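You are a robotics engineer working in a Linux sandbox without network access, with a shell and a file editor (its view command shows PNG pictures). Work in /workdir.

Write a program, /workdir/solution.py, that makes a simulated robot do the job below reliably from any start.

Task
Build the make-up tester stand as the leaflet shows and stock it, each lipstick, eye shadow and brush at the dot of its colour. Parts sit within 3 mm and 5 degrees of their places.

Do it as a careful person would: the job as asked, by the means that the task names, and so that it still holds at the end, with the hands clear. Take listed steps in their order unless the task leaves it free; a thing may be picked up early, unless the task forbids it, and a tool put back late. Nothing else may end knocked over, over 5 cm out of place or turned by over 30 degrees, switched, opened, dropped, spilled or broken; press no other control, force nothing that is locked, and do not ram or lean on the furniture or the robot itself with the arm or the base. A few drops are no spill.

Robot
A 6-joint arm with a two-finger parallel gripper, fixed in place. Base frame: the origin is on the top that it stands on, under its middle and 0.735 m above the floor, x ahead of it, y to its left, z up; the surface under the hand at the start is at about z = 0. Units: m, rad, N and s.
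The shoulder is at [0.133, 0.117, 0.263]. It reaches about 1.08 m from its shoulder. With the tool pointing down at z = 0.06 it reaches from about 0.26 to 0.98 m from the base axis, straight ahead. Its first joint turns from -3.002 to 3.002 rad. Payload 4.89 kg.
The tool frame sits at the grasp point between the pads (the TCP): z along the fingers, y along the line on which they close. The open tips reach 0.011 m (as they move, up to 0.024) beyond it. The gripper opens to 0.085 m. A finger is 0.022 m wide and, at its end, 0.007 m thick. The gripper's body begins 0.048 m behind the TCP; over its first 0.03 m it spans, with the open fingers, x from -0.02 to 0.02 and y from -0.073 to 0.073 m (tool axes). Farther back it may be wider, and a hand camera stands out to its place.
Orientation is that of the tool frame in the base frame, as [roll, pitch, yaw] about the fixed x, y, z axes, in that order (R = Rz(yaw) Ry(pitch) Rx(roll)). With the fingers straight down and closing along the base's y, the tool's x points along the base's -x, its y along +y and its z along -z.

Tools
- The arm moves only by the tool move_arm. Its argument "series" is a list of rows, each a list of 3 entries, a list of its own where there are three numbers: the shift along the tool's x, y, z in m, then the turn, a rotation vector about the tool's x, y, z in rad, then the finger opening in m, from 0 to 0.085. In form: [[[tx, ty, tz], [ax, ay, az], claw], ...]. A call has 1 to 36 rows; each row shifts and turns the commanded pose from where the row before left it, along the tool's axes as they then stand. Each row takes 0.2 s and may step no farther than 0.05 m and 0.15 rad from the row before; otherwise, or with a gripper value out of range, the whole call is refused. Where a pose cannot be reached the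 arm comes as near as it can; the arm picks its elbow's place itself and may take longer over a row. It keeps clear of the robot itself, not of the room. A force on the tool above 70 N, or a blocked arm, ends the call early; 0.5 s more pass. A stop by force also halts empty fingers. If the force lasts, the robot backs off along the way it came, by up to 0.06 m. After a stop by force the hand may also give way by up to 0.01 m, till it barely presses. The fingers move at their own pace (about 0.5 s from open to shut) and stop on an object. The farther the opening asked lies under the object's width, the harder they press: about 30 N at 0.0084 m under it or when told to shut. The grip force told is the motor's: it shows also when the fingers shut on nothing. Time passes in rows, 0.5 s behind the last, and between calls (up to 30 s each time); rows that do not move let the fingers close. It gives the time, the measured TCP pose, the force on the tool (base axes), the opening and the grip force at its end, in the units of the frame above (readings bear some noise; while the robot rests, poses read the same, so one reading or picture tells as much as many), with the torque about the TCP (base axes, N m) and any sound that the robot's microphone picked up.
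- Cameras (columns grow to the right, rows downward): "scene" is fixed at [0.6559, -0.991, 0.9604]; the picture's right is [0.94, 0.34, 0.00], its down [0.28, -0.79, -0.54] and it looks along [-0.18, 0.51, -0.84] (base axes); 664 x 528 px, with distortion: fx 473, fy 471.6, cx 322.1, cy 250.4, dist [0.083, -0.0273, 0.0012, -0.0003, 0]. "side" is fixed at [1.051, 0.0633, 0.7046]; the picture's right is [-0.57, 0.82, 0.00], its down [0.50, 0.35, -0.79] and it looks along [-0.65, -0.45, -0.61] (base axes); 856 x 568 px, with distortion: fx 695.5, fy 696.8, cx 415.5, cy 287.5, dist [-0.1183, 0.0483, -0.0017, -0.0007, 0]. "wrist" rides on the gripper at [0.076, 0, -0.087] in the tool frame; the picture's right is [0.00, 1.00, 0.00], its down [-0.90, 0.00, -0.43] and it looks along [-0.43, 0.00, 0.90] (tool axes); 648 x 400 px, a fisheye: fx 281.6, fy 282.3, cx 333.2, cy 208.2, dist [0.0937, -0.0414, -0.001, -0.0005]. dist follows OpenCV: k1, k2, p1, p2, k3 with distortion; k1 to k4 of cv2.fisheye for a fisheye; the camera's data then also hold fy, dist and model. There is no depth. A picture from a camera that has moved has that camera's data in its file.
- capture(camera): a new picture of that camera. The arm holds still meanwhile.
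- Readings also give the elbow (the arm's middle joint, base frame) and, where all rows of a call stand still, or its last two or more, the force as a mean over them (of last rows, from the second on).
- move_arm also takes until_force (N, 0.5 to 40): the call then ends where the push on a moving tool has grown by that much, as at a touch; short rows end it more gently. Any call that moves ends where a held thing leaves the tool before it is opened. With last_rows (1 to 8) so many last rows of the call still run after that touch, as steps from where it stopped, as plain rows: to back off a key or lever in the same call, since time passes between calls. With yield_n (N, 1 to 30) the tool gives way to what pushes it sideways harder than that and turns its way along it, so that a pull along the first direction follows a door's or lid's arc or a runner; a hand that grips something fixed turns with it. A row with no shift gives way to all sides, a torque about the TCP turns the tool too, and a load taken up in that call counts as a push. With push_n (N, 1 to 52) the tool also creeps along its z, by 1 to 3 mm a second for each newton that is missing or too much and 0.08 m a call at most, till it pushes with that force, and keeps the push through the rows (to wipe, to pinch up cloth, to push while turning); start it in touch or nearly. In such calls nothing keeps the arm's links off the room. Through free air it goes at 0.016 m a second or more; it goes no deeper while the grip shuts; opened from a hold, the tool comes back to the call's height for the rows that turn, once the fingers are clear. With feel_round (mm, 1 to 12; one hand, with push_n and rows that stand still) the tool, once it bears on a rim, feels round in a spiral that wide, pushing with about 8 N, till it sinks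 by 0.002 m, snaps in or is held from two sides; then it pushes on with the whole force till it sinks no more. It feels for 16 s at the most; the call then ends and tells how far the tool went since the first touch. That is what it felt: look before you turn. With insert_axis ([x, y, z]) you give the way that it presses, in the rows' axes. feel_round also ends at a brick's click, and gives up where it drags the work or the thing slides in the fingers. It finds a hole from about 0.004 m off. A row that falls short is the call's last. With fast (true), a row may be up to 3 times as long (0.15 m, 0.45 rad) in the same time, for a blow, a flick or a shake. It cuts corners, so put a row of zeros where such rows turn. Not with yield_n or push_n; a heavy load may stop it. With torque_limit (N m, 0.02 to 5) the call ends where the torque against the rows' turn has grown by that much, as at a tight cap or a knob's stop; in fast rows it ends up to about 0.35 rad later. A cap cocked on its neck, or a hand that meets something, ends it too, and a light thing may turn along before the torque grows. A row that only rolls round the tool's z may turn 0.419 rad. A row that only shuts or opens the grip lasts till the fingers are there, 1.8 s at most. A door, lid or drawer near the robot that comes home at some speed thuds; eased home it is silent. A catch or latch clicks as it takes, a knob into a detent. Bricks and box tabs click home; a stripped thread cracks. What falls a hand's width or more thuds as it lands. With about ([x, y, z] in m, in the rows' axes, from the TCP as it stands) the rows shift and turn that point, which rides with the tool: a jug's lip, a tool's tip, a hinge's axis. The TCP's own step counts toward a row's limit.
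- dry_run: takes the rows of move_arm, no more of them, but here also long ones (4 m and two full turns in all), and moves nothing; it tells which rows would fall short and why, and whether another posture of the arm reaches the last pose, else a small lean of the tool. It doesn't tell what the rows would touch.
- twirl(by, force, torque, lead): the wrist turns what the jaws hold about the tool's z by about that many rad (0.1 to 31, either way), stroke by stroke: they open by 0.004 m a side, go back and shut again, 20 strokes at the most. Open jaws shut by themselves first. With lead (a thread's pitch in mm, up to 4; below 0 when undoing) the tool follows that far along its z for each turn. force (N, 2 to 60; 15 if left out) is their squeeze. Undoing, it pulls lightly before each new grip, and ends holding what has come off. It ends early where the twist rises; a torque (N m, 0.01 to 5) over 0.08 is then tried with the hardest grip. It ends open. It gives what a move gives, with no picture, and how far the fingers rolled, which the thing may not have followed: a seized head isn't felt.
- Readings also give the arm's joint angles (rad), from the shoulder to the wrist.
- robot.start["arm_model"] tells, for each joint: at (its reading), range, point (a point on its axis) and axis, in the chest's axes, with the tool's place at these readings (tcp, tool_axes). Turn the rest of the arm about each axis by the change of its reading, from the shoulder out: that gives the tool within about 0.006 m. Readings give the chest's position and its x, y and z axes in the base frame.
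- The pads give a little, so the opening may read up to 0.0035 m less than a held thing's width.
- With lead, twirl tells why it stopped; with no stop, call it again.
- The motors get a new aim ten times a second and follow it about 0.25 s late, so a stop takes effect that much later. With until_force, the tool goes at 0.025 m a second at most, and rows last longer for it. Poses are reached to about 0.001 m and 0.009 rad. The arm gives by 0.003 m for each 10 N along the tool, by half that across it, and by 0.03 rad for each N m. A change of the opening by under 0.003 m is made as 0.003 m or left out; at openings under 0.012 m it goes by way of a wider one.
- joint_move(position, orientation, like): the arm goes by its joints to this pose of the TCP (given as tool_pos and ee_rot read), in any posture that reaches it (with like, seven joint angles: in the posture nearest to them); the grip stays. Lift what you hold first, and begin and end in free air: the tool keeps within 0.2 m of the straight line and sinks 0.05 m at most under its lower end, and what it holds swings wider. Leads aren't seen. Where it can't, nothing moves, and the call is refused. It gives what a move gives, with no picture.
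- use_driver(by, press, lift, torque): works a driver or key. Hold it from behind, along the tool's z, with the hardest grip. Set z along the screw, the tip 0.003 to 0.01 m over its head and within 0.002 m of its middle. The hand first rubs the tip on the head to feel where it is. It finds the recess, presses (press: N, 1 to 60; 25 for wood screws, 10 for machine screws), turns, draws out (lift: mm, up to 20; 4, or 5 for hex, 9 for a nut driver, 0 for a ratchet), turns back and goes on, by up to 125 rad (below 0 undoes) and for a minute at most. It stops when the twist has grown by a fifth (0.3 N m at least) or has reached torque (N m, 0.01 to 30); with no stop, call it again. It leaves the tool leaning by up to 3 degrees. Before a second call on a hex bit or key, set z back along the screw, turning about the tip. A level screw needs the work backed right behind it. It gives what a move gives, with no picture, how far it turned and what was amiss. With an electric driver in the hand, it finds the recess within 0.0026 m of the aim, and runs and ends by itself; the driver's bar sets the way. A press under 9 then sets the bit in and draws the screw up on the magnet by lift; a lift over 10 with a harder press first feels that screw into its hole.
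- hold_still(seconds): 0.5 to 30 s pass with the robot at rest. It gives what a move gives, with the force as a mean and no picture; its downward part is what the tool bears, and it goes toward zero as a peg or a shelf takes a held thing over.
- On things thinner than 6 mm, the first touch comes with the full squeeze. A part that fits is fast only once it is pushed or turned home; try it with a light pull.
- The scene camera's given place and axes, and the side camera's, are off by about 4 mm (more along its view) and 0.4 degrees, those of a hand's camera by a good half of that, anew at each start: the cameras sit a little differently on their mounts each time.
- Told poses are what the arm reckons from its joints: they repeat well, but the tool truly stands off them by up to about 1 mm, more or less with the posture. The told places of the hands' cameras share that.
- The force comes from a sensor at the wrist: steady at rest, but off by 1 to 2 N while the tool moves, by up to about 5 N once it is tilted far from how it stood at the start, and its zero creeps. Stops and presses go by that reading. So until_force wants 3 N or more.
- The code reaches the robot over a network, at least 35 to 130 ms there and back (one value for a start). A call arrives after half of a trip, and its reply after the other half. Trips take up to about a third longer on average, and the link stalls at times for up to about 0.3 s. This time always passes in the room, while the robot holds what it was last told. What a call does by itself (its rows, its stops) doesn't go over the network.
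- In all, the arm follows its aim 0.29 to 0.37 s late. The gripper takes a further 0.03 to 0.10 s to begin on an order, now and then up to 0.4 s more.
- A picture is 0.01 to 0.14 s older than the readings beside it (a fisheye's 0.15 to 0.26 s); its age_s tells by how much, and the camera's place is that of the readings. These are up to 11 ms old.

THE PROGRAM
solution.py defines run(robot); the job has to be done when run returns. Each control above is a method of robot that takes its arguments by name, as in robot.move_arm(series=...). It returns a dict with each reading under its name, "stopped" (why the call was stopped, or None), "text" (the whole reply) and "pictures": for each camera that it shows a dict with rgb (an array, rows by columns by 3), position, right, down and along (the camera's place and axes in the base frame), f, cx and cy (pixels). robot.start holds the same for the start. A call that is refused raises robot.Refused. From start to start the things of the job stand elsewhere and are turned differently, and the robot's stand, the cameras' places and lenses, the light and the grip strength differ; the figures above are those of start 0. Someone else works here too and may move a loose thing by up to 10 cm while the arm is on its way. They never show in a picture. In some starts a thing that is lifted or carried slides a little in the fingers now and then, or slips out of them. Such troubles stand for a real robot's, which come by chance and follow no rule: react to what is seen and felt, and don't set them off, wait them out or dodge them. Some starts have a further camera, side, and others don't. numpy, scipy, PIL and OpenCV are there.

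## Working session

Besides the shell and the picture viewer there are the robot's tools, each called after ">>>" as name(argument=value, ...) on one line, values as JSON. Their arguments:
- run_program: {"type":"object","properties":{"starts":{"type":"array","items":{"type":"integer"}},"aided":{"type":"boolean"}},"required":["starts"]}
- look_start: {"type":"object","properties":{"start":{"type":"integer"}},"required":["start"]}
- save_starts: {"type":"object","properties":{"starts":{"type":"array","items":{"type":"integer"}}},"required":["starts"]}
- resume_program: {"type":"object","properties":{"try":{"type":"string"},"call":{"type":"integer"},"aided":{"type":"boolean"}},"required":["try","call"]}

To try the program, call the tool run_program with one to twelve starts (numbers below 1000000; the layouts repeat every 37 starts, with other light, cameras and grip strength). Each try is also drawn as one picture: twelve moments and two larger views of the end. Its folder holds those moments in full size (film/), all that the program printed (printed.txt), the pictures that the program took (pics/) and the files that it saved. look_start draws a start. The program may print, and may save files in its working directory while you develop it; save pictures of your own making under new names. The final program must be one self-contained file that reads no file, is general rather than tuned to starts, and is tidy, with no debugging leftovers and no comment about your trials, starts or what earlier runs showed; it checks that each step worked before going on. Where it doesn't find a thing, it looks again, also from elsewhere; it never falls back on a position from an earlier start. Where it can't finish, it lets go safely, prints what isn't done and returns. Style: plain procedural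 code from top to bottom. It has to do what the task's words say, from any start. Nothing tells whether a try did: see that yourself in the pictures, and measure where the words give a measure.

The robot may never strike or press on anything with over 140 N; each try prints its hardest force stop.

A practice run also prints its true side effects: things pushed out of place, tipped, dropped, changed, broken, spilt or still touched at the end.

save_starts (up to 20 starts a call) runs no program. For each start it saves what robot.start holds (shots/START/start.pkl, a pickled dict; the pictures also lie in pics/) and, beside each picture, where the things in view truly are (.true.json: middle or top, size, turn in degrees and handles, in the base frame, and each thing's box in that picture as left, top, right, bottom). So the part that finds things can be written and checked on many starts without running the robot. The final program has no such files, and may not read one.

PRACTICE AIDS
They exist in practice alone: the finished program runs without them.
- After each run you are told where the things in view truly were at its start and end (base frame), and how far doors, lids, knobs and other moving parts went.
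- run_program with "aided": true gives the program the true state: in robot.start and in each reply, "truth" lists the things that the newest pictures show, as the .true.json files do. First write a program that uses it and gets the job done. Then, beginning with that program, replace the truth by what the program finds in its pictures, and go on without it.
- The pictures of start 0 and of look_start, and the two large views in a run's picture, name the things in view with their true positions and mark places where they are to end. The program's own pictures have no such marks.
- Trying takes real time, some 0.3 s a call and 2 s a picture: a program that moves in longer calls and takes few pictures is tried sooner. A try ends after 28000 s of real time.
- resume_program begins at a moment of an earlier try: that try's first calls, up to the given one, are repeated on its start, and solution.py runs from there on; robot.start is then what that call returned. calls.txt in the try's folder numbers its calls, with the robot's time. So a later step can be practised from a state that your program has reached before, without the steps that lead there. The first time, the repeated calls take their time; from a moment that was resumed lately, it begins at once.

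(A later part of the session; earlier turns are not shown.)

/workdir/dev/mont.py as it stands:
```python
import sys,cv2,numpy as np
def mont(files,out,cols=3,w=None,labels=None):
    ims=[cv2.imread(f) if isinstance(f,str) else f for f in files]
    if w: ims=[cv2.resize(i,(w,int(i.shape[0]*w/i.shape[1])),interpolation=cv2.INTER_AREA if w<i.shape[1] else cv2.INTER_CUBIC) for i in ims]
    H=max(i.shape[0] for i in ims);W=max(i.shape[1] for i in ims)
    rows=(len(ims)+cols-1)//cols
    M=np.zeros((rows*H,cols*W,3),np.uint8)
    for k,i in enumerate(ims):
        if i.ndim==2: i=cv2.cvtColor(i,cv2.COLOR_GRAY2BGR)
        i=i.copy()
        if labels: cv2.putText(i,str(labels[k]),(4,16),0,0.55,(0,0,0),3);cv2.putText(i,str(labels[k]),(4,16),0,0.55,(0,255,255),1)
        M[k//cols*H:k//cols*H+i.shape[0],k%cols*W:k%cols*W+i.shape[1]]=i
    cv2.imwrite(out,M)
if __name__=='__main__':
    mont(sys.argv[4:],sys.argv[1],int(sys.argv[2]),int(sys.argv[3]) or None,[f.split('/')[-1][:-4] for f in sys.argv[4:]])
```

View /workdir/v/a.png

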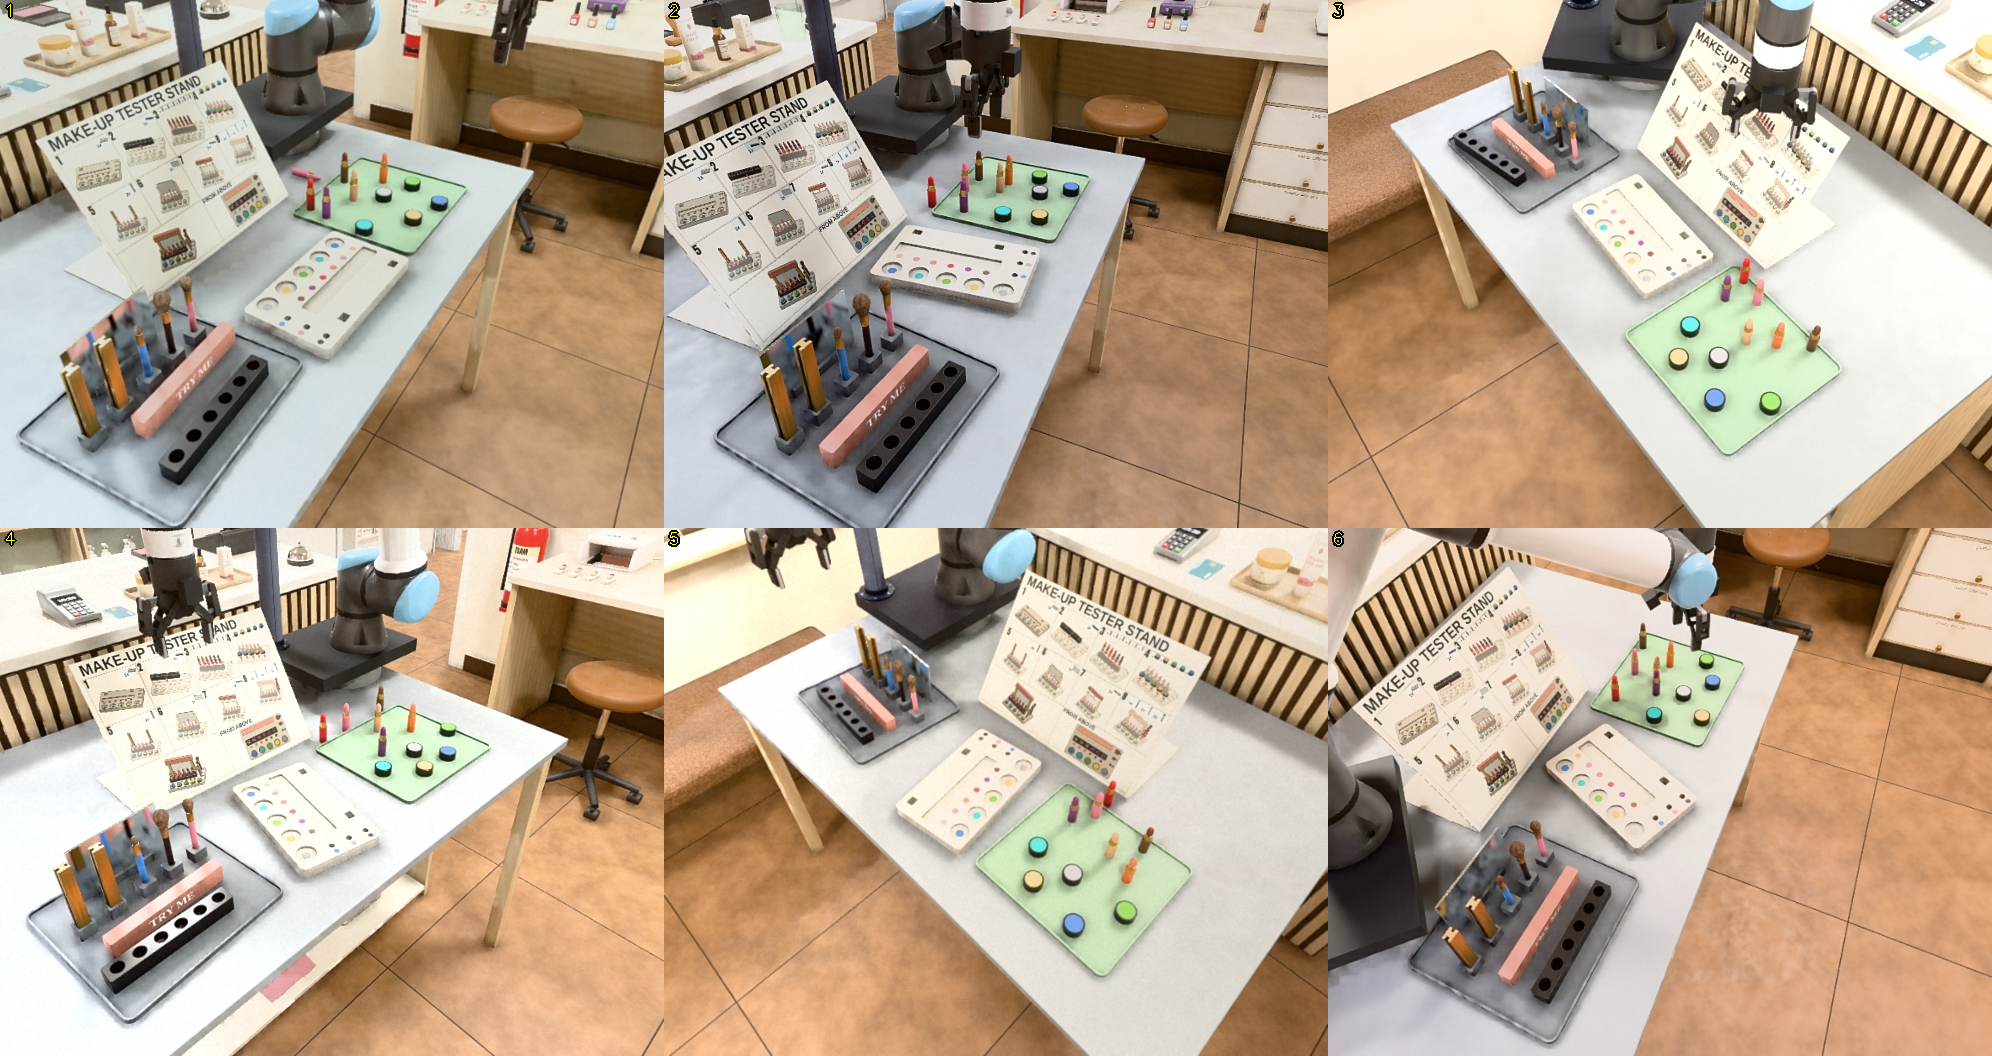

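View /workdir/v/b.png

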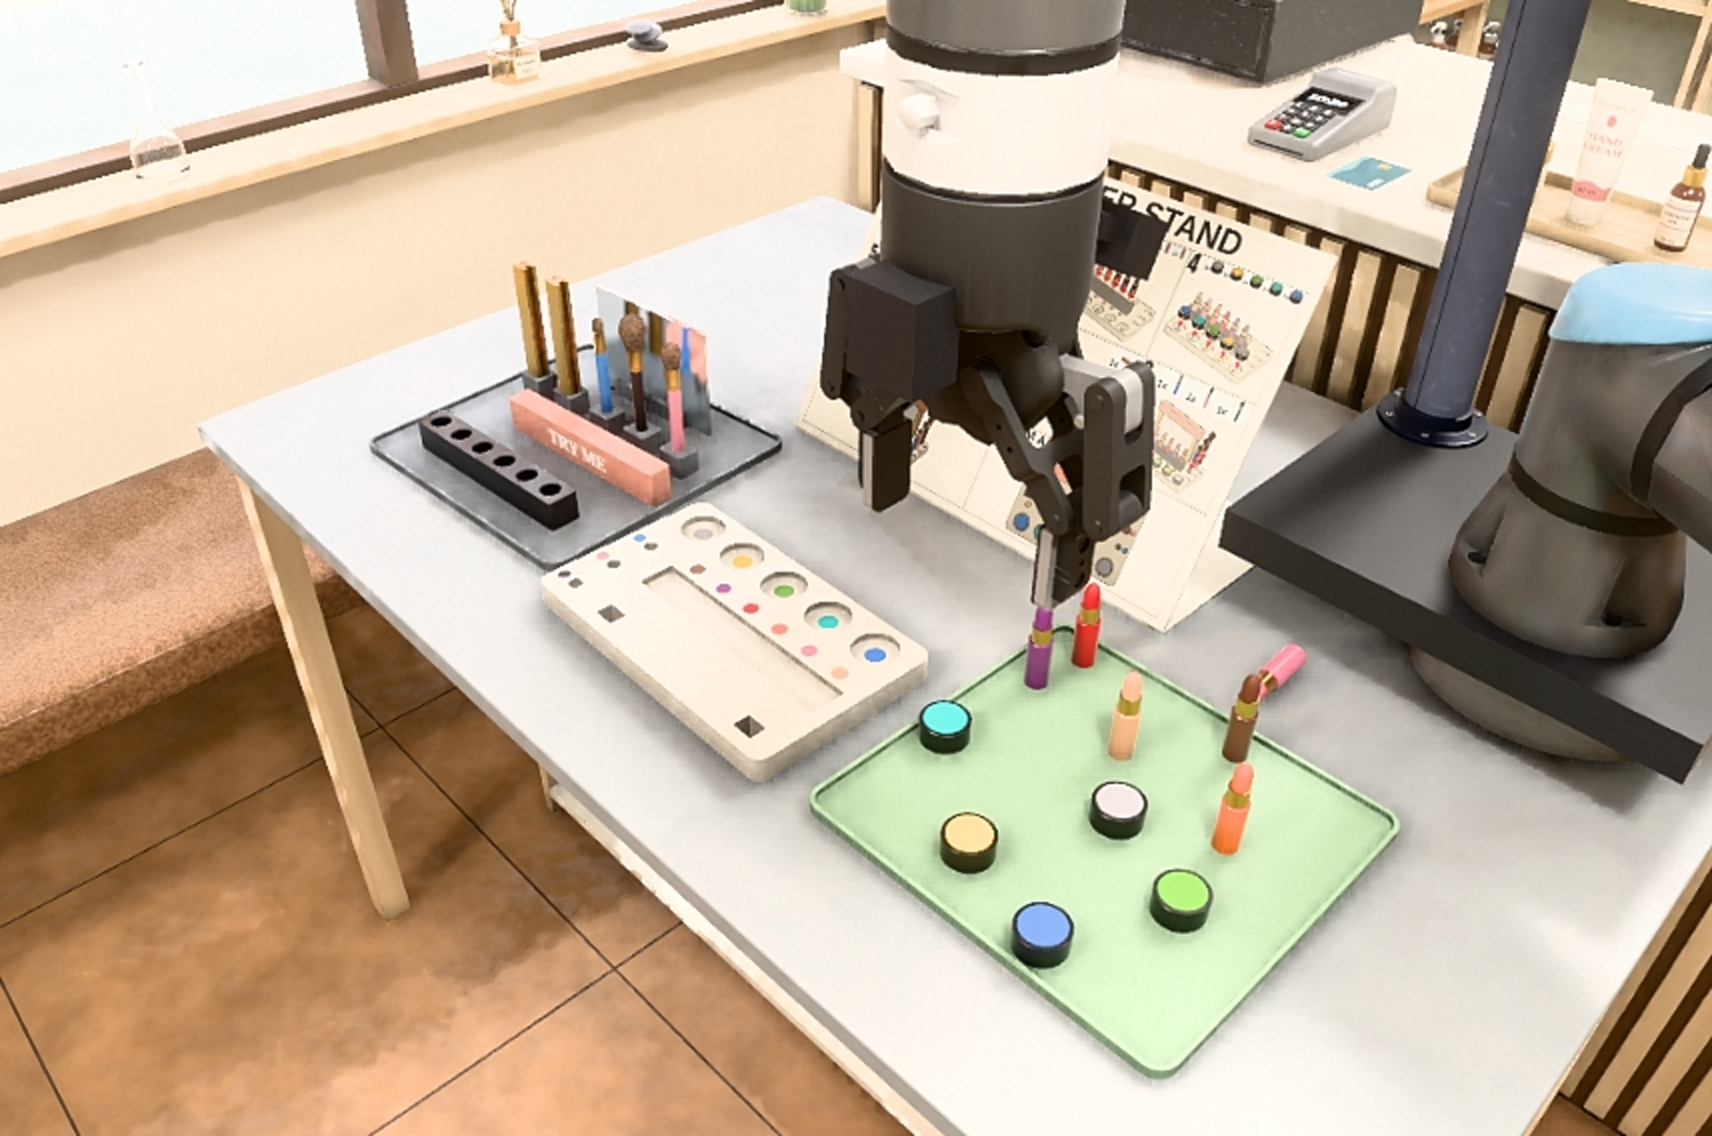

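```bash
cd /workdir; cat > dev/tr.py <<'E'
import json,glob,pickle
def truth(s):
    T={}
    for f in glob.glob(f'/workdir/shots/{s}/pics/*.true.json'):
        for t in json.load(open(f))['things']: T[t['name']]=t
    return T
def start(s): return pickle.load(open(f'/workdir/shots/{s}/start.pkl','rb'))
E
python3 -c "
import sys; sys.path.insert(0,'dev')
from tr import *
import numpy as np
for s in range(37):
    T=truth(s)
    odd=[(n,t['centre'],t['size'],t['yaw'],t['tilt'],t['foot_top_z']) for n,t in T.items() if t['tilt']>0 or set(t)-{'name','centre','size','yaw','tilt','foot_top_z','box'}]
    L=[t for n,t in T.items() if n.endswith('lipstick')]; E=[t for n,t in T.items() if n.endswith('shadow')]
    def md(A,B): return min(np.hypot(*(np.array(a['centre'][:2])-b['centre'][:2])) for a in A for b in B if a is not b)
    print(s,'LL %.3f EE %.3f LE %.3f'%(md(L,L),md(E,E),md(L,E)),'rmin %.2f rmax %.2f'%(min(np.hypot(*t['centre'][:2]) for t in T.values()),max(np.hypot(*t['centre'][:2]) for t in T.values())),odd)
print({(n,tuple(sorted(t['size']))) for s in range(37) for n,t in truth(s).items()})
"
```

```text
0 LL 0.042 EE 0.070 LE 0.072 rmin 0.24 rmax 0.95 []
1 LL 0.044 EE 0.079 LE 0.063 rmin 0.23 rmax 0.88 [('pink lipstick', [0.183, -0.136, 0.009], [0.018, 0.018, 0.072], -88.0, 90, [-0.002, 0.019])]
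2 LL 0.041 EE 0.070 LE 0.072 rmin 0.32 rmax 0.94 []
3 LL 0.054 EE 0.070 LE 0.065 rmin 0.36 rmax 0.96 []
4 LL 0.071 EE 0.070 LE 0.066 rmin 0.25 rmax 0.95 []
5 LL 0.042 EE 0.070 LE 0.067 rmin 0.36 rmax 0.95 []
6 LL 0.043 EE 0.073 LE 0.061 rmin 0.33 rmax 0.87 []
7 LL 0.055 EE 0.070 LE 0.061 rmin 0.30 rmax 0.87 []
8 LL 0.045 EE 0.066 LE 0.054 rmin 0.24 rmax 0.92 []
9 LL 0.044 EE 0.072 LE 0.072 rmin 0.35 rmax 0.86 []
10 LL 0.061 EE 0.068 LE 0.053 rmin 0.38 rmax 0.94 []
11 LL 0.046 EE 0.070 LE 0.065 rmin 0.38 rmax 0.96 []
12 LL 0.074 EE 0.067 LE 0.053 rmin 0.27 rmax 0.89 []
13 LL 0.047 EE 0.063 LE 0.063 rmin 0.38 rmax 0.95 []
14 LL 0.045 EE 0.070 LE 0.061 rmin 0.27 rmax 0.91 []
15 LL 0.052 EE 0.061 LE 0.050 rmin 0.36 rmax 0.96 []
16 LL 0.057 EE 0.064 LE 0.056 rmin 0.28 rmax 0.88 []
17 LL 0.051 EE 0.061 LE 0.043 rmin 0.36 rmax 0.84 []
18 LL 0.046 EE 0.072 LE 0.057 rmin 0.36 rmax 0.87 []
19 LL 0.038 EE 0.077 LE 0.054 rmin 0.35 rmax 0.86 []
20 LL 0.035 EE 0.070 LE 0.057 rmin 0.34 rmax 0.86 []
21 LL 0.056 EE 0.061 LE 0.050 rmin 0.39 rmax 0.94 []
22 LL 0.053 EE 0.058 LE 0.049 rmin 0.27 rmax 0.91 []
23 LL 0.054 EE 0.064 LE 0.057 rmin 0.23 rmax 0.91 []
24 LL 0.070 EE 0.057 LE 0.056 rmin 0.34 rmax 0.84 []
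25 LL 0.038 EE 0.070 LE 0.044 rmin 0.26 rmax 0.98 []
26 LL 0.054 EE 0.065 LE 0.071 rmin 0.24 rmax 0.88 []
27 LL 0.043 EE 0.066 LE 0.049 rmin 0.37 rmax 0.94 []
28 LL 0.050 EE 0.065 LE 0.062 rmin 0.35 rmax 0.84 []
29 LL 0.055 EE 0.064 LE 0.061 rmin 0.40 rmax 0.93 []
30 LL 0.042 EE 0.066 LE 0.066 rmin 0.34 rmax 0.84 []
31 LL 0.040 EE 0.070 LE 0.045 rmin 0.27 rmax 0.82 []
32 LL 0.055 EE 0.066 LE 0.050 rmin 0.29 rmax 0.86 []
33 LL 0.067 EE 0.060 LE 0.060 rmin 0.35 rmax 0.86 []
34 LL 0.059 EE 0.070 LE 0.049 rmin 0.35 rmax 0.88 []
35 LL 0.055 EE 0.069 LE 0.058 rmin 0.27 rmax 0.93 []
36 LL 0.035 EE 0.070 LE 0.065 rmin 0.34 rmax 0.87 []
{('orange lipstick', (0.018, 0.018, 0.072)), ('tester stand base', (0.023, 0.164, 0.27)), ('brown lipstick', (0.018, 0.018, 0.072)), ('teal eye shadow', (0.018, 0.036, 0.036)), ('bronzer brush', (0.025, 0.025, 0.134)), ('beige lipstick', (0.018, 0.018, 0.072)), ('green eye shadow', (0.018, 0.036, 0.036)), ('yellow eye shadow', (0.018, 0.036, 0.036)), ('blush brush', (0.018, 0.018, 0.125)), ('lipstick riser', (0.028, 0.03, 0.2)), ('grey eye shadow', (0.018, 0.036, 0.036)), ('red lipstick', (0.018, 0.018, 0.072)), ('purple lipstick', (0.018, 0.018, 0.072)), ('eye brush', (0.011, 0.011, 0.115)), ('blue eye shadow', (0.018, 0.036, 0.036)), ('pink lipstick', (0.018, 0.018, 0.072))}
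```

```bash
cd /workdir; cat > dev/lib0.py <<'E'
import numpy as np, cv2, pickle
from scipy.spatial.transform import Rotation as Rot
def pose(r): return np.array(r['tool_pos'],float), Rot.from_euler('xyz',r['ee_rot']).as_matrix()
def down(yaw,pitch=0):
    return Rot.from_euler('z',yaw).as_matrix()@np.diag([1.,-1,-1])@Rot.from_euler('y',pitch).as_matrix()
class S: pass
def go(robot,p,R,gap=0.085,via=None,**kw):
    p0,R0=pose(S.last)
    p=np.array(p,float)
    rv=Rot.from_matrix(R0.T@R).as_rotvec()
    n=int(max(1,np.ceil(np.linalg.norm(p-p0)/0.045),np.ceil(np.linalg.norm(rv)/0.14)))
    rows=[];Rc=R0
    for i in range(n):
        rows.append([list(Rc.T@(p-p0)/n),list(rv/n),gap]); Rc=Rc@Rot.from_rotvec(rv/n).as_matrix()
    for i in range(0,n,36):
        S.last=robot.move_arm(series=rows[i:i+36],**kw)
    p1,R1=pose(S.last)
    print('go',np.round(p,4),'err',np.round((p1-p)*1000,2),np.round(Rot.from_matrix(R.T@R1).as_rotvec(),4),S.last['stopped'],list(S.last['pictures']),S.last['t'])
    return S.last
E
cat dev/lib0.py > solution.py; cat >> solution.py <<'E'
def run(robot):
    S.last=robot.start
    pics=[]
    def snap():
        r=robot.capture(camera='wrist'); pics.append(r); return r
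    r=go(robot,[0.47,-0.3,0.35],down(np.pi))
    print(r['text']); print(r.keys())
    r=snap(); print(r['text'],r.keys())
    go(robot,[0.47,-0.45,0.3],down(-np.pi/2)); print(S.last['text'])
    snap()
    go(robot,[0.42,-0.45,0.25],down(0)); print(S.last['text'])
    snap()
    go(robot,[0.30,-0.45,0.2],down(0,-0.5))
    snap()
    go(robot,[0.27,-0.53,0.2],down(0,-0.5))
    snap()
    go(robot,[0.27,-0.38,0.2],down(0,-0.5))
    snap()
    go(robot,[0.30,-0.38,0.12],down(0,-0.5))
    snap()
    go(robot,[0.30,-0.53,0.12],down(0,-0.5))
    snap()
    go(robot,[0.40,-0.456,0.12],down(0))
    snap()
    go(robot,[0.40,-0.456,0.25],down(0))
    go(robot,[0.40,-0.78,0.25],down(0))
    snap()
    go(robot,[0.38,-0.82,0.18],down(0))
    snap()
    go(robot,[0.33,-0.85,0.18],down(0))
    snap()
    pickle.dump(pics,open('pics.pkl','wb'))
E
python3 - <<'E'
import sys; sys.path.insert(0,'/workdir/dev')
from tr import *
import numpy as np, cv2
d=start(0)
def ray(c,uv):
    K=np.array([[c['f'],0,c['cx']],[0,c['fy'],c['cy']],[0,0,1]])
    x=cv2.undistortPoints(np.array([[uv]],float),K,c['dist'])[0,0]
    v=x[0]*c['right']+x[1]*c['down']+c['along']; return c['position'],v/np.linalg.norm(v)
def tri(a,b):
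    A=np.zeros((3,3));B=np.zeros(3)
    for o,v in (a,b):
        M=np.eye(3)-np.outer(v,v);A+=M;B+=M@o
    return np.linalg.solve(A,B)
sc,si=d['pictures']['scene'],d['pictures']['side']
print(tri(ray(sc,(48,232)),ray(si,(389,61))))
print(tri(ray(sc,(165,317)),ray(si,(349,215))))
o,v=ray(sc,(243,197));print(o-v*o[2]/v[2])
E
```

```text
[ 0.03707158 -0.69592266  0.2594215 ]
[ 1.82299799e-01 -6.92832182e-01 -3.45466828e-04]
[ 0.20197701 -0.32985686  0.        ]
```

```bash
cd /workdir; sed -i 's/down(-np.pi\/2)/down(np.pi\/2)/' solution.py
```

```text
(no output)
```

>>> run_program(starts=[0])

```text
start 0: the program ran to its end; ended at 27 s after 25 calls; force stops 0; side effects: none; picture: runs/003_start0/film.png
truly, at the start (base frame, m): tester stand base middle [0.409, -0.456, 0.012], turned 91.0 degrees; lipstick riser middle [0.499, -0.805, 0.018], turned -94.0 degrees; beige lipstick middle [0.312, -0.178, 0.04], turned -92.0 degrees; pink lipstick middle [0.228, -0.14, 0.036], turned -15.0 degrees; orange lipstick middle [0.34, -0.07, 0.04], turned 90.0 degrees; red lipstick middle [0.285, -0.21, 0.04], turned 90.0 degrees; purple lipstick middle [0.332, -0.241, 0.04], turned 142.0 degrees; brown lipstick middle [0.229, -0.057, 0.036], turned 133.0 degrees; blue eye shadow middle [0.486, -0.104, 0.013], turned -42.0 degrees; teal eye shadow middle [0.429, -0.26, 0.013], turned -175.0 degrees; green eye shadow middle [0.412, -0.065, 0.013], turned 143.0 degrees; yellow eye shadow middle [0.463, -0.18, 0.013], turned 90.0 degrees; grey eye shadow middle [0.405, -0.14, 0.013], turned 90.0 degrees; bronzer brush middle [0.356, -0.747, 0.071], turned 88.0 degrees; blush brush middle [0.358, -0.697, 0.067], turned 88.0 degrees; eye brush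 middle [0.354, -0.797, 0.062], turned 88.0 degrees
truly, at the end (base frame, m): tester stand base middle [0.409, -0.456, 0.012], turned 91.0 degrees; lipstick riser middle [0.499, -0.805, 0.018], turned -94.0 degrees; beige lipstick middle [0.312, -0.178, 0.04], turned -92.0 degrees; pink lipstick middle [0.228, -0.14, 0.036], turned -15.0 degrees; orange lipstick middle [0.34, -0.07, 0.04], turned 90.0 degrees; red lipstick middle [0.285, -0.21, 0.04], turned 90.0 degrees; purple lipstick middle [0.332, -0.241, 0.04], turned 142.0 degrees; brown lipstick middle [0.229, -0.057, 0.036], turned 133.0 degrees; blue eye shadow middle [0.486, -0.104, 0.013], turned -42.0 degrees; teal eye shadow middle [0.429, -0.26, 0.013], turned -175.0 degrees; green eye shadow middle [0.412, -0.065, 0.013], turned 143.0 degrees; yellow eye shadow middle [0.463, -0.18, 0.013], turned 90.0 degrees; grey eye shadow middle [0.405, -0.14, 0.013], turned 90.0 degrees; bronzer brush middle [0.356, -0.747, 0.071], turned 88.0 degrees; blush brush middle [0.358, -0.697, 0.067], turned 88.0 degrees; eye brush middle [0.354, -0.797, 0.062], turned 88.0 degrees
ot: [3.14, 0.0, -3.142]
wrist_force: [0.1, -0.2, 0.2]
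ft_torque: [0.02, 0.05, 0.01]
finger_gap: 0.0852
grasp_force: 0.0
joint angles: [-0.901, 0.023, 0.0, 1.794, 1.815, 1.569, -0.901]
elbow: [0.0722, -0.0028, 0.688]
joints allow a turn about the tool's z of: [3.84, -2.094]
chest position: [0.0002, 0.0, 0.263]
chest axes: [[1.0, -0.0001, 0.0], [0.0001, 1.0, 0.0], [0.0, 0.0, 1.0]]
dict_keys(['stopped', 'text', 't', 'tool_pos', 'ee_rot', 'wrist_force', 'ft_torque', 'finger_gap', 'grasp_force', 'joint angles', 'elbow', "joints allow a turn about the tool's z of", 'chest position', 'chest axes', 'pictures'])
taken dict_keys(['stopped', 'text', 'taken', 'pictures'])
go [ 0.47 -0.45  0.3 ] err [-0.1  0.   0.2] [-0.0016 -0.007   0.0018] None [] 5.0
t: 5.0
tool_pos: [0.4699, -0.45, 0.3002]
ee_rot: [3.14, 0.007, 1.569]
wrist_force: [-0.2, 0.0, 0.2]
ft_torque: [0.0, 0.0, 0.01]
finger_gap: 0.0852
grasp_force: 0.1
joint angles: [-1.052, 0.291, 0.0, 1.613, 1.911, 1.573, 0.518]
elbow: [0.1261, -0.103, 0.67]
joints allow a turn about the tool's z of: [2.443, -3.491]
chest position: [0.0002, 0.0, 0.263]
chest axes: [[1.0, 0.0, 0.0], [0.0, 1.0, 0.0], [0.0, 0.0, 1.0]]
go [ 0.42 -0.45  0.25] err [0.4 0.3 0.6] [ 0.0016  0.004  -0.002 ] None [] 8.3
t: 8.3
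tool_pos: [0.4204, -0.4497, 0.2506]
ee_rot: [-3.14, -0.004, 0.002]
wrist_force: [-0.1, 0.0, 0.2]
ft_torque: [0.01, -0.01, 0.0]
finger_gap: 0.0852
grasp_force: 0.0
joint angles: [-1.131, 0.267, 0.0, 1.782, 2.049, 1.567, 2.009]
elbow: [0.1138, -0.0989, 0.6731]
joints allow a turn about the tool's z of: [1.047, -5.061]
chest position: [0.0002, 0.0, 0.263]
chest axes: [[1.0, 0.0, 0.0], [0.0, 1.0, 0.0], [0.0, 0.0, 1.0]]
go [ 0.3  -0.45  0.2 ] err [ 0.  -0.2  0.7] [-0.0016  0.001   0.    ] None [] 10.0
go [ 0.27 -0.53  0.2 ] err [-0.3 -0.2 -0.7] [ 0.0026 -0.01    0.0018] None [] 12.2
go [ 0.27 -0.38  0.2 ] err [-0.2 -0.1 -0.3] [-0.0016 -0.001  -0.0018] None [] 14.8
go [ 0.3  -0.38  0.12] err [0.6 0.6 0.6] [ 0.0016  0.003  -0.    ] None [] 16.0
go [ 0.3  -0.53  0.12] err [ 0.1 -0.4 -0.1] [-0.0006  0.004   0.    ] None [] 18.6
go [ 0.4   -0.456  0.12 ] err [-0.4  0.9  0.4] [-0.0016 -0.001   0.002 ] None [] 20.3
go [ 0.4   -0.456  0.25 ] err [ 0.4 -0.4  0.1] [ 0.0036 -0.     -0.007 ] None [] 21.9
go [ 0.4  -0.78  0.25] err [-1.5  0.5  0. ] [0.0036 0.002  0.002 ] None [] 24.3
go [ 0.38 -0.82  0.18] err [ 0.  -1.   0.3] [-0.0036 -0.007   0.002 ] None [] 25.6
go [ 0.33 -0.85  0.18] err [ 0.1  0.5 -0.8] [0.0004 0.002  0.002 ] None [] 26.8
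```

```bash
cd /workdir; ls runs/003_start0 runs/003_start0/pics; head -c 600 runs/003_start0/calls.txt; python3 dev/mont.py v/a.png 2 972 $(ls runs/003_start0/pics/*wrist.png | tail -9 | head -4)
```

```text
runs/003_start0:
calls.txt
film
film.png
pics
pics.pkl
printed.txt
solution.py

runs/003_start0/pics:
000_scene.json
000_scene.png
000_side.json
000_side.png
000_wrist.json
000_wrist.png
002_wrist.json
002_wrist.png
005_wrist.json
005_wrist.png
007_wrist.json
007_wrist.png
009_wrist.json
009_wrist.png
012_wrist.json
012_wrist.png
014_wrist.json
014_wrist.png
017_wrist.json
017_wrist.png
019_wrist.json
019_wrist.png
021_wrist.json
021_wrist.png
025_wrist.json
025_wrist.png
027_wrist.json
027_wrist.png
029_wrist.json
029_wrist.png
1 1.8 s move_arm
2 1.9 s capture
3 5.0 s move_arm
4 5.1 s capture
5 8.3 s move_arm
6 8.4 s capture
7 10.0 s move_arm
8 10.1 s capture
9 12.2 s move_arm
10 12.3 s capture
11 14.8 s move_arm
12 14.9 s capture
13 16.0 s move_arm
14 16.1 s capture
15 18.6 s move_arm
16 18.7 s capture
17 20.3 s move_arm
18 20.4 s capture
19 21.9 s move_arm
20 24.3 s move_arm
21 24.4 s capture
22 25.6 s move_arm
23 25.7 s capture
24 26.8 s move_arm
25 26.9 s capture
```

View /workdir/v/a.png

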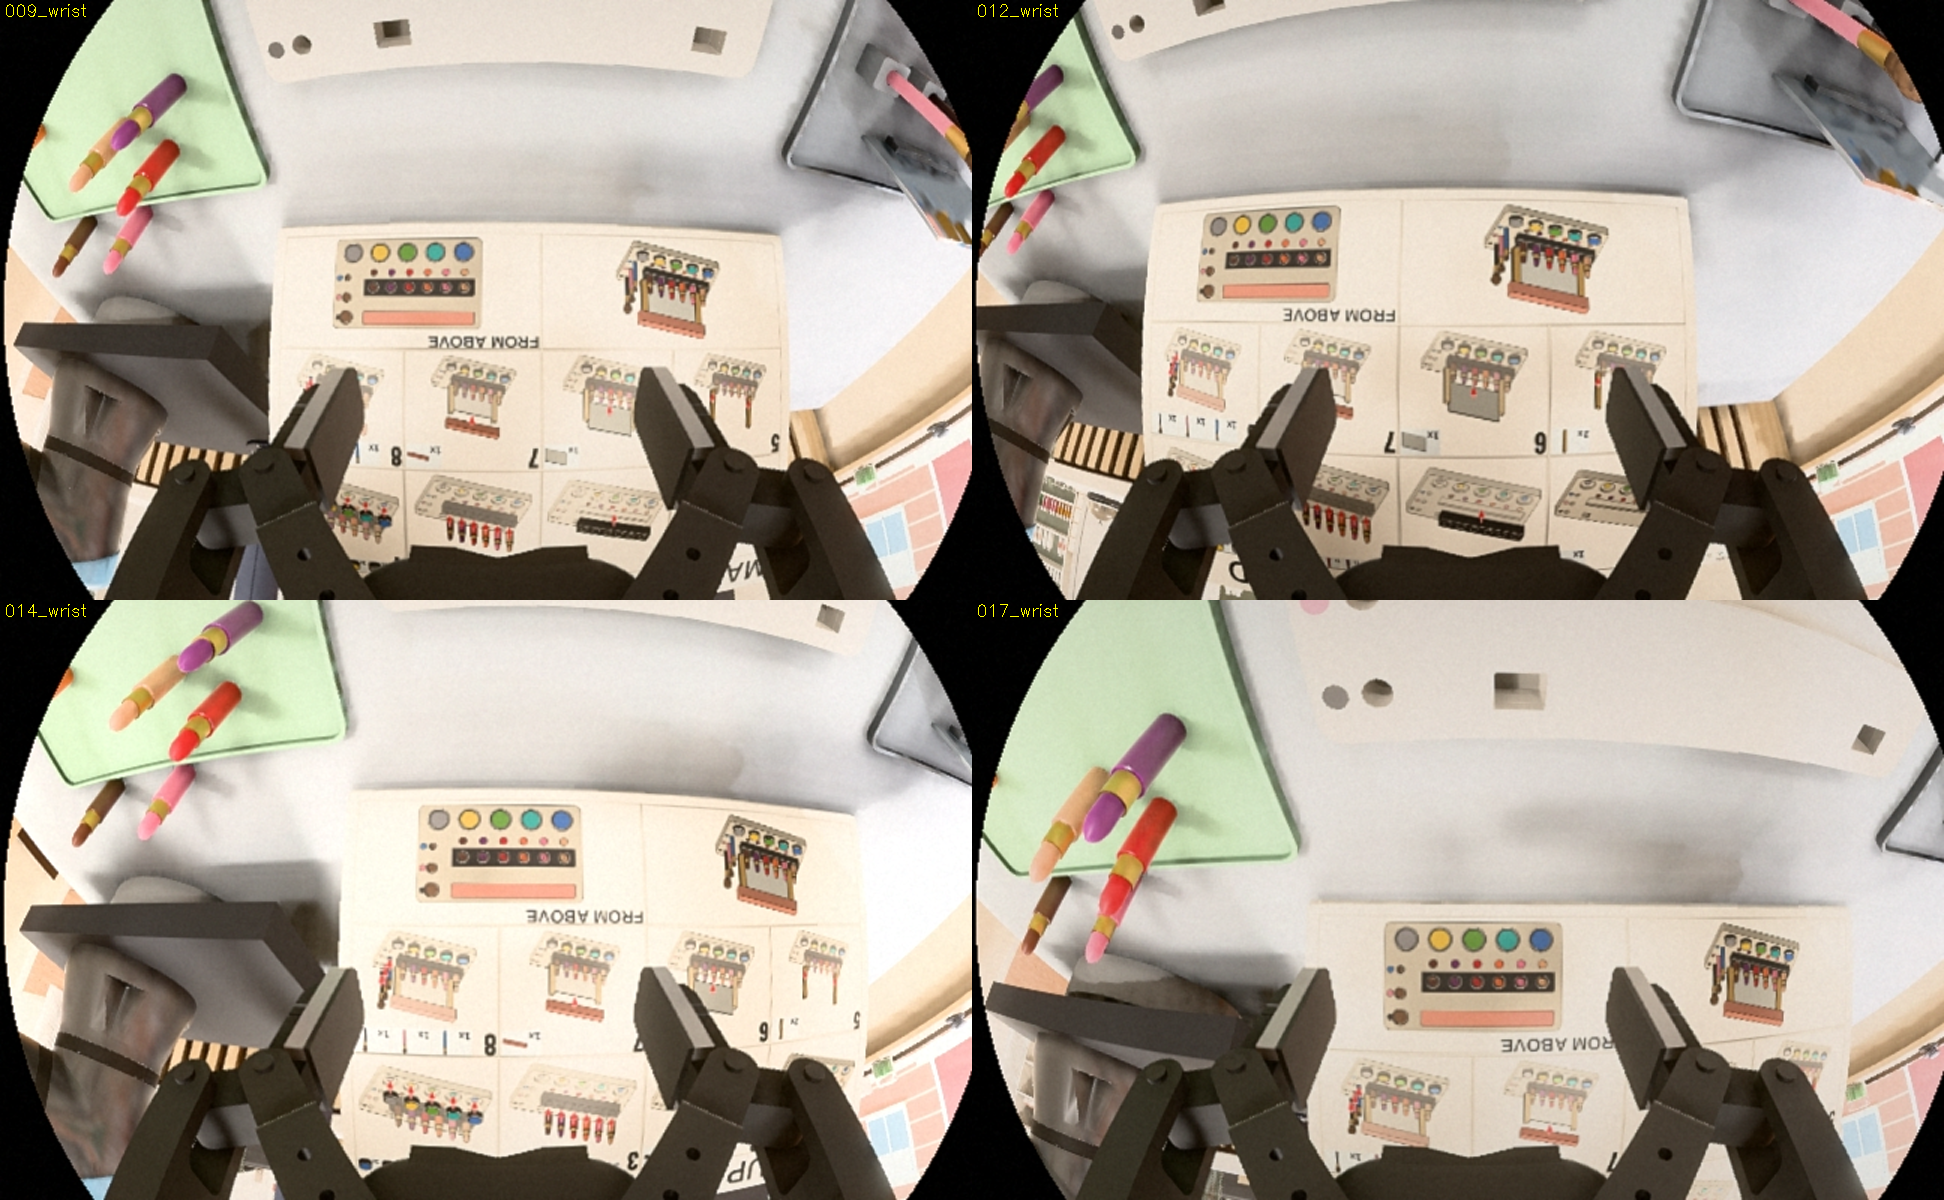

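```bash
cd /workdir; python3 dev/mont.py v/a.png 2 972 $(ls runs/003_start0/pics/*wrist.png | tail -4)
```

```text
(no output)
```

View /workdir/v/a.png

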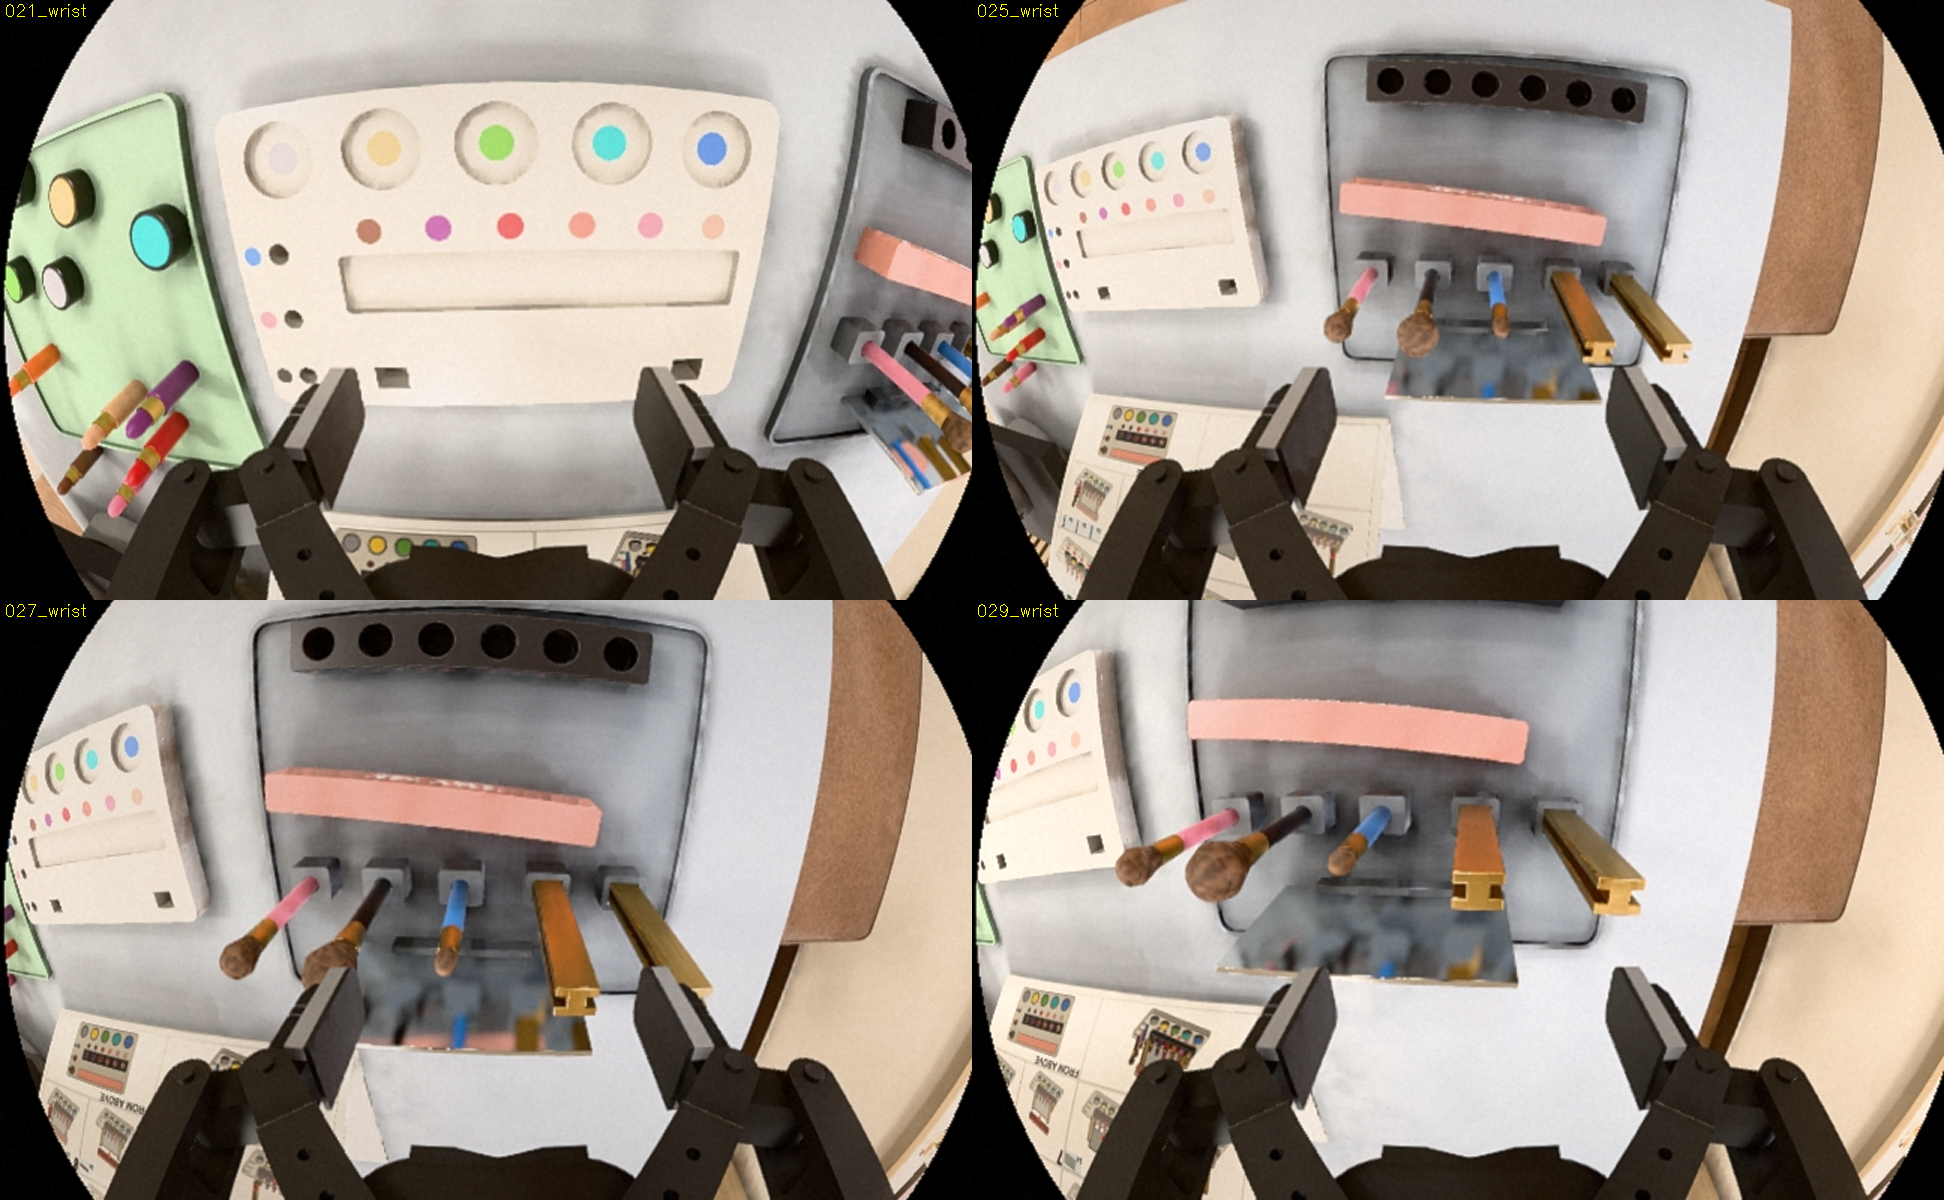

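View /workdir/runs/003_start0/film.png

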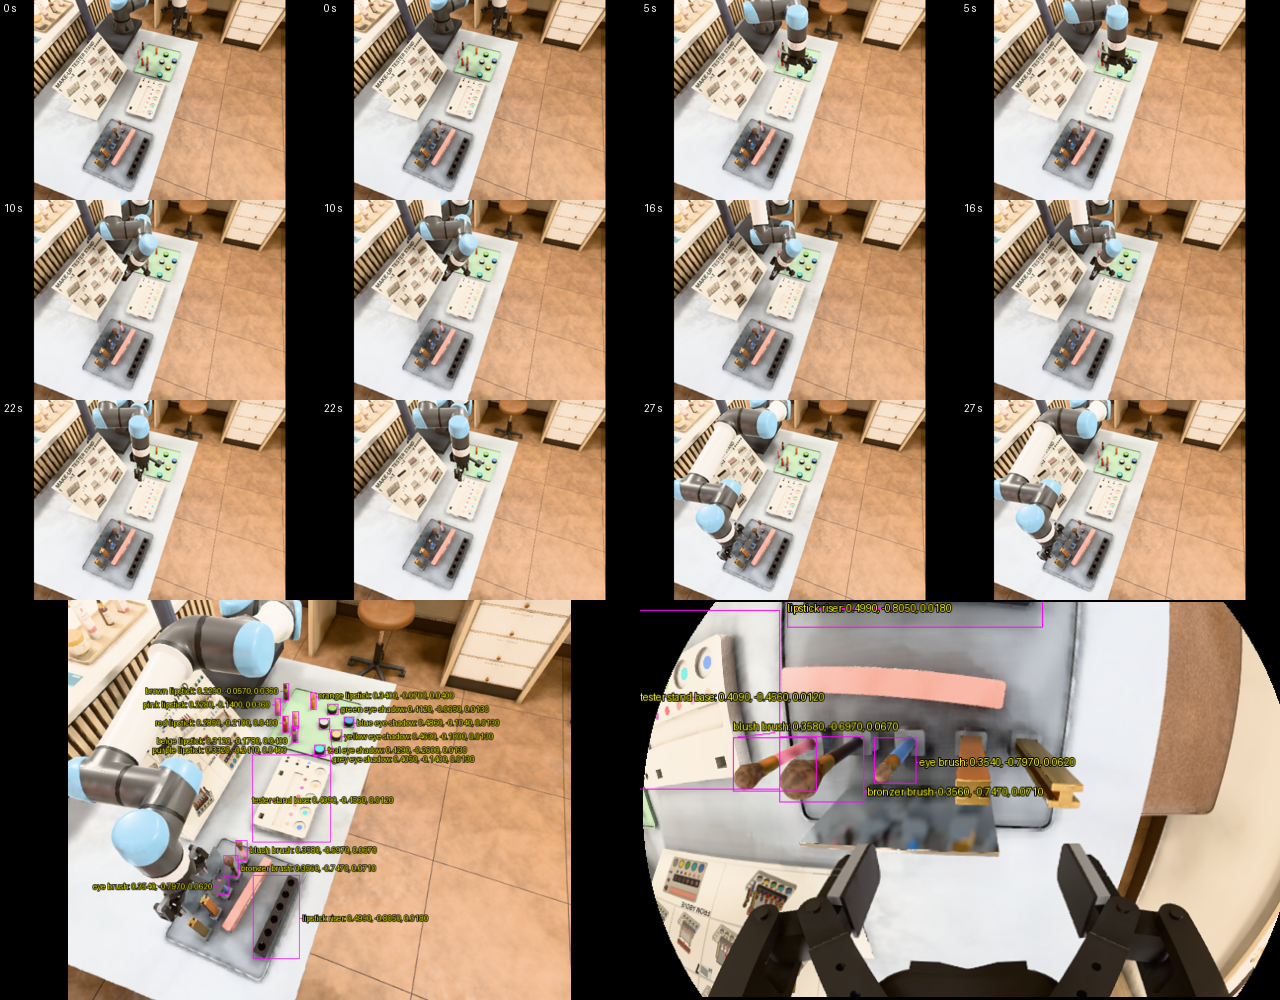

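```bash
cd /workdir; cat dev/lib0.py > solution.py; cat >> solution.py <<'E'
def run(robot):
    S.last=robot.start
    pics=[]
    def snap():
        S.last=robot.hold_still(seconds=0.5)
        r=robot.capture(camera='wrist'); r['pose']=S.last; pics.append(r); return r
    def show(tag): print(tag,S.last['tool_pos'],S.last['ee_rot'],S.last['wrist_force'],S.last['t'])
    go(robot,[0.47,-0.3,0.3],down(np.pi)); show('moved')
    for i in range(2): S.last=robot.hold_still(seconds=0.5); show('hold')
    for i in range(3): S.last=robot.move_arm(series=[[[0,0,0],[0,0,0],0.085]]); show('zero')
    for i in range(8): S.last=robot.move_arm(series=[[[0.0003,0,0],[0,0,0],0.085]]); show('x.3')
    for i in range(4): S.last=robot.move_arm(series=[[[0.01,0,0],[0,0,0],0.085]]); show('x10')
    for i in range(4): S.last=robot.move_arm(series=[[[-0.01,0,0],[0,0,0],0.085]]); show('x-10')
    for i in range(4): S.last=robot.move_arm(series=[[[0,0,0],[0.003,0,0],0.085]]); show('rx3')
    for i in range(4): go(robot,[0.47,-0.3,0.3],down(np.pi))
    go(robot,[0.41,-0.456,0.14],down(np.pi)); snap()
    go(robot,[0.41,-0.456,0.14],down(np.pi/2)); snap()
    go(robot,[0.41,-0.53,0.10],down(np.pi/2)); snap()
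    go(robot,[0.41,-0.41,0.10],down(np.pi/2)); snap()
    go(robot,[0.38,-0.456,0.12],down(0)); snap()
    go(robot,[0.33,-0.38,0.06],down(0)); snap()
    go(robot,[0.33,-0.54,0.06],down(0)); snap()
    go(robot,[0.40,-0.40,0.06],down(0)); snap()
    go(robot,[0.30,-0.45,0.25],down(0))
    # leaflet
    n=np.array([0.866,0,0.5]); u=np.array([-0.5,0,0.866])
    for a,y in [(0.27,-0.61),(0.27,-0.43),(0.18,-0.61),(0.18,-0.43),(0.10,-0.60)]:
        c=np.array([0.19,y,0])+u*a
        R=down(0,-0.95)
        go(robot,c+n*0.16-R@np.array([0.076,0,-0.087])+u*0.03,R); snap()
    go(robot,[0.36,-0.55,0.25],down(0))
    for p,R in [([0.45,-0.80,0.13],down(0)),([0.46,-0.78,0.09],down(0,-0.6)),([0.45,-0.80,0.2],down(0)),([0.29,-0.87,0.17],down(0)),([0.33,-0.80,0.19],down(np.pi/2)),([0.33,-0.89,0.17],down(np.pi/2)),([0.34,-0.80,0.19],down(np.pi)),([0.26,-0.80,0.17],down(np.pi,-0.4)),([0.40,-0.87,0.17],down(np.pi))]:
        go(robot,p,R); snap()
    pickle.dump(pics,open('pics.pkl','wb'))
E
```

```text
(no output)
```

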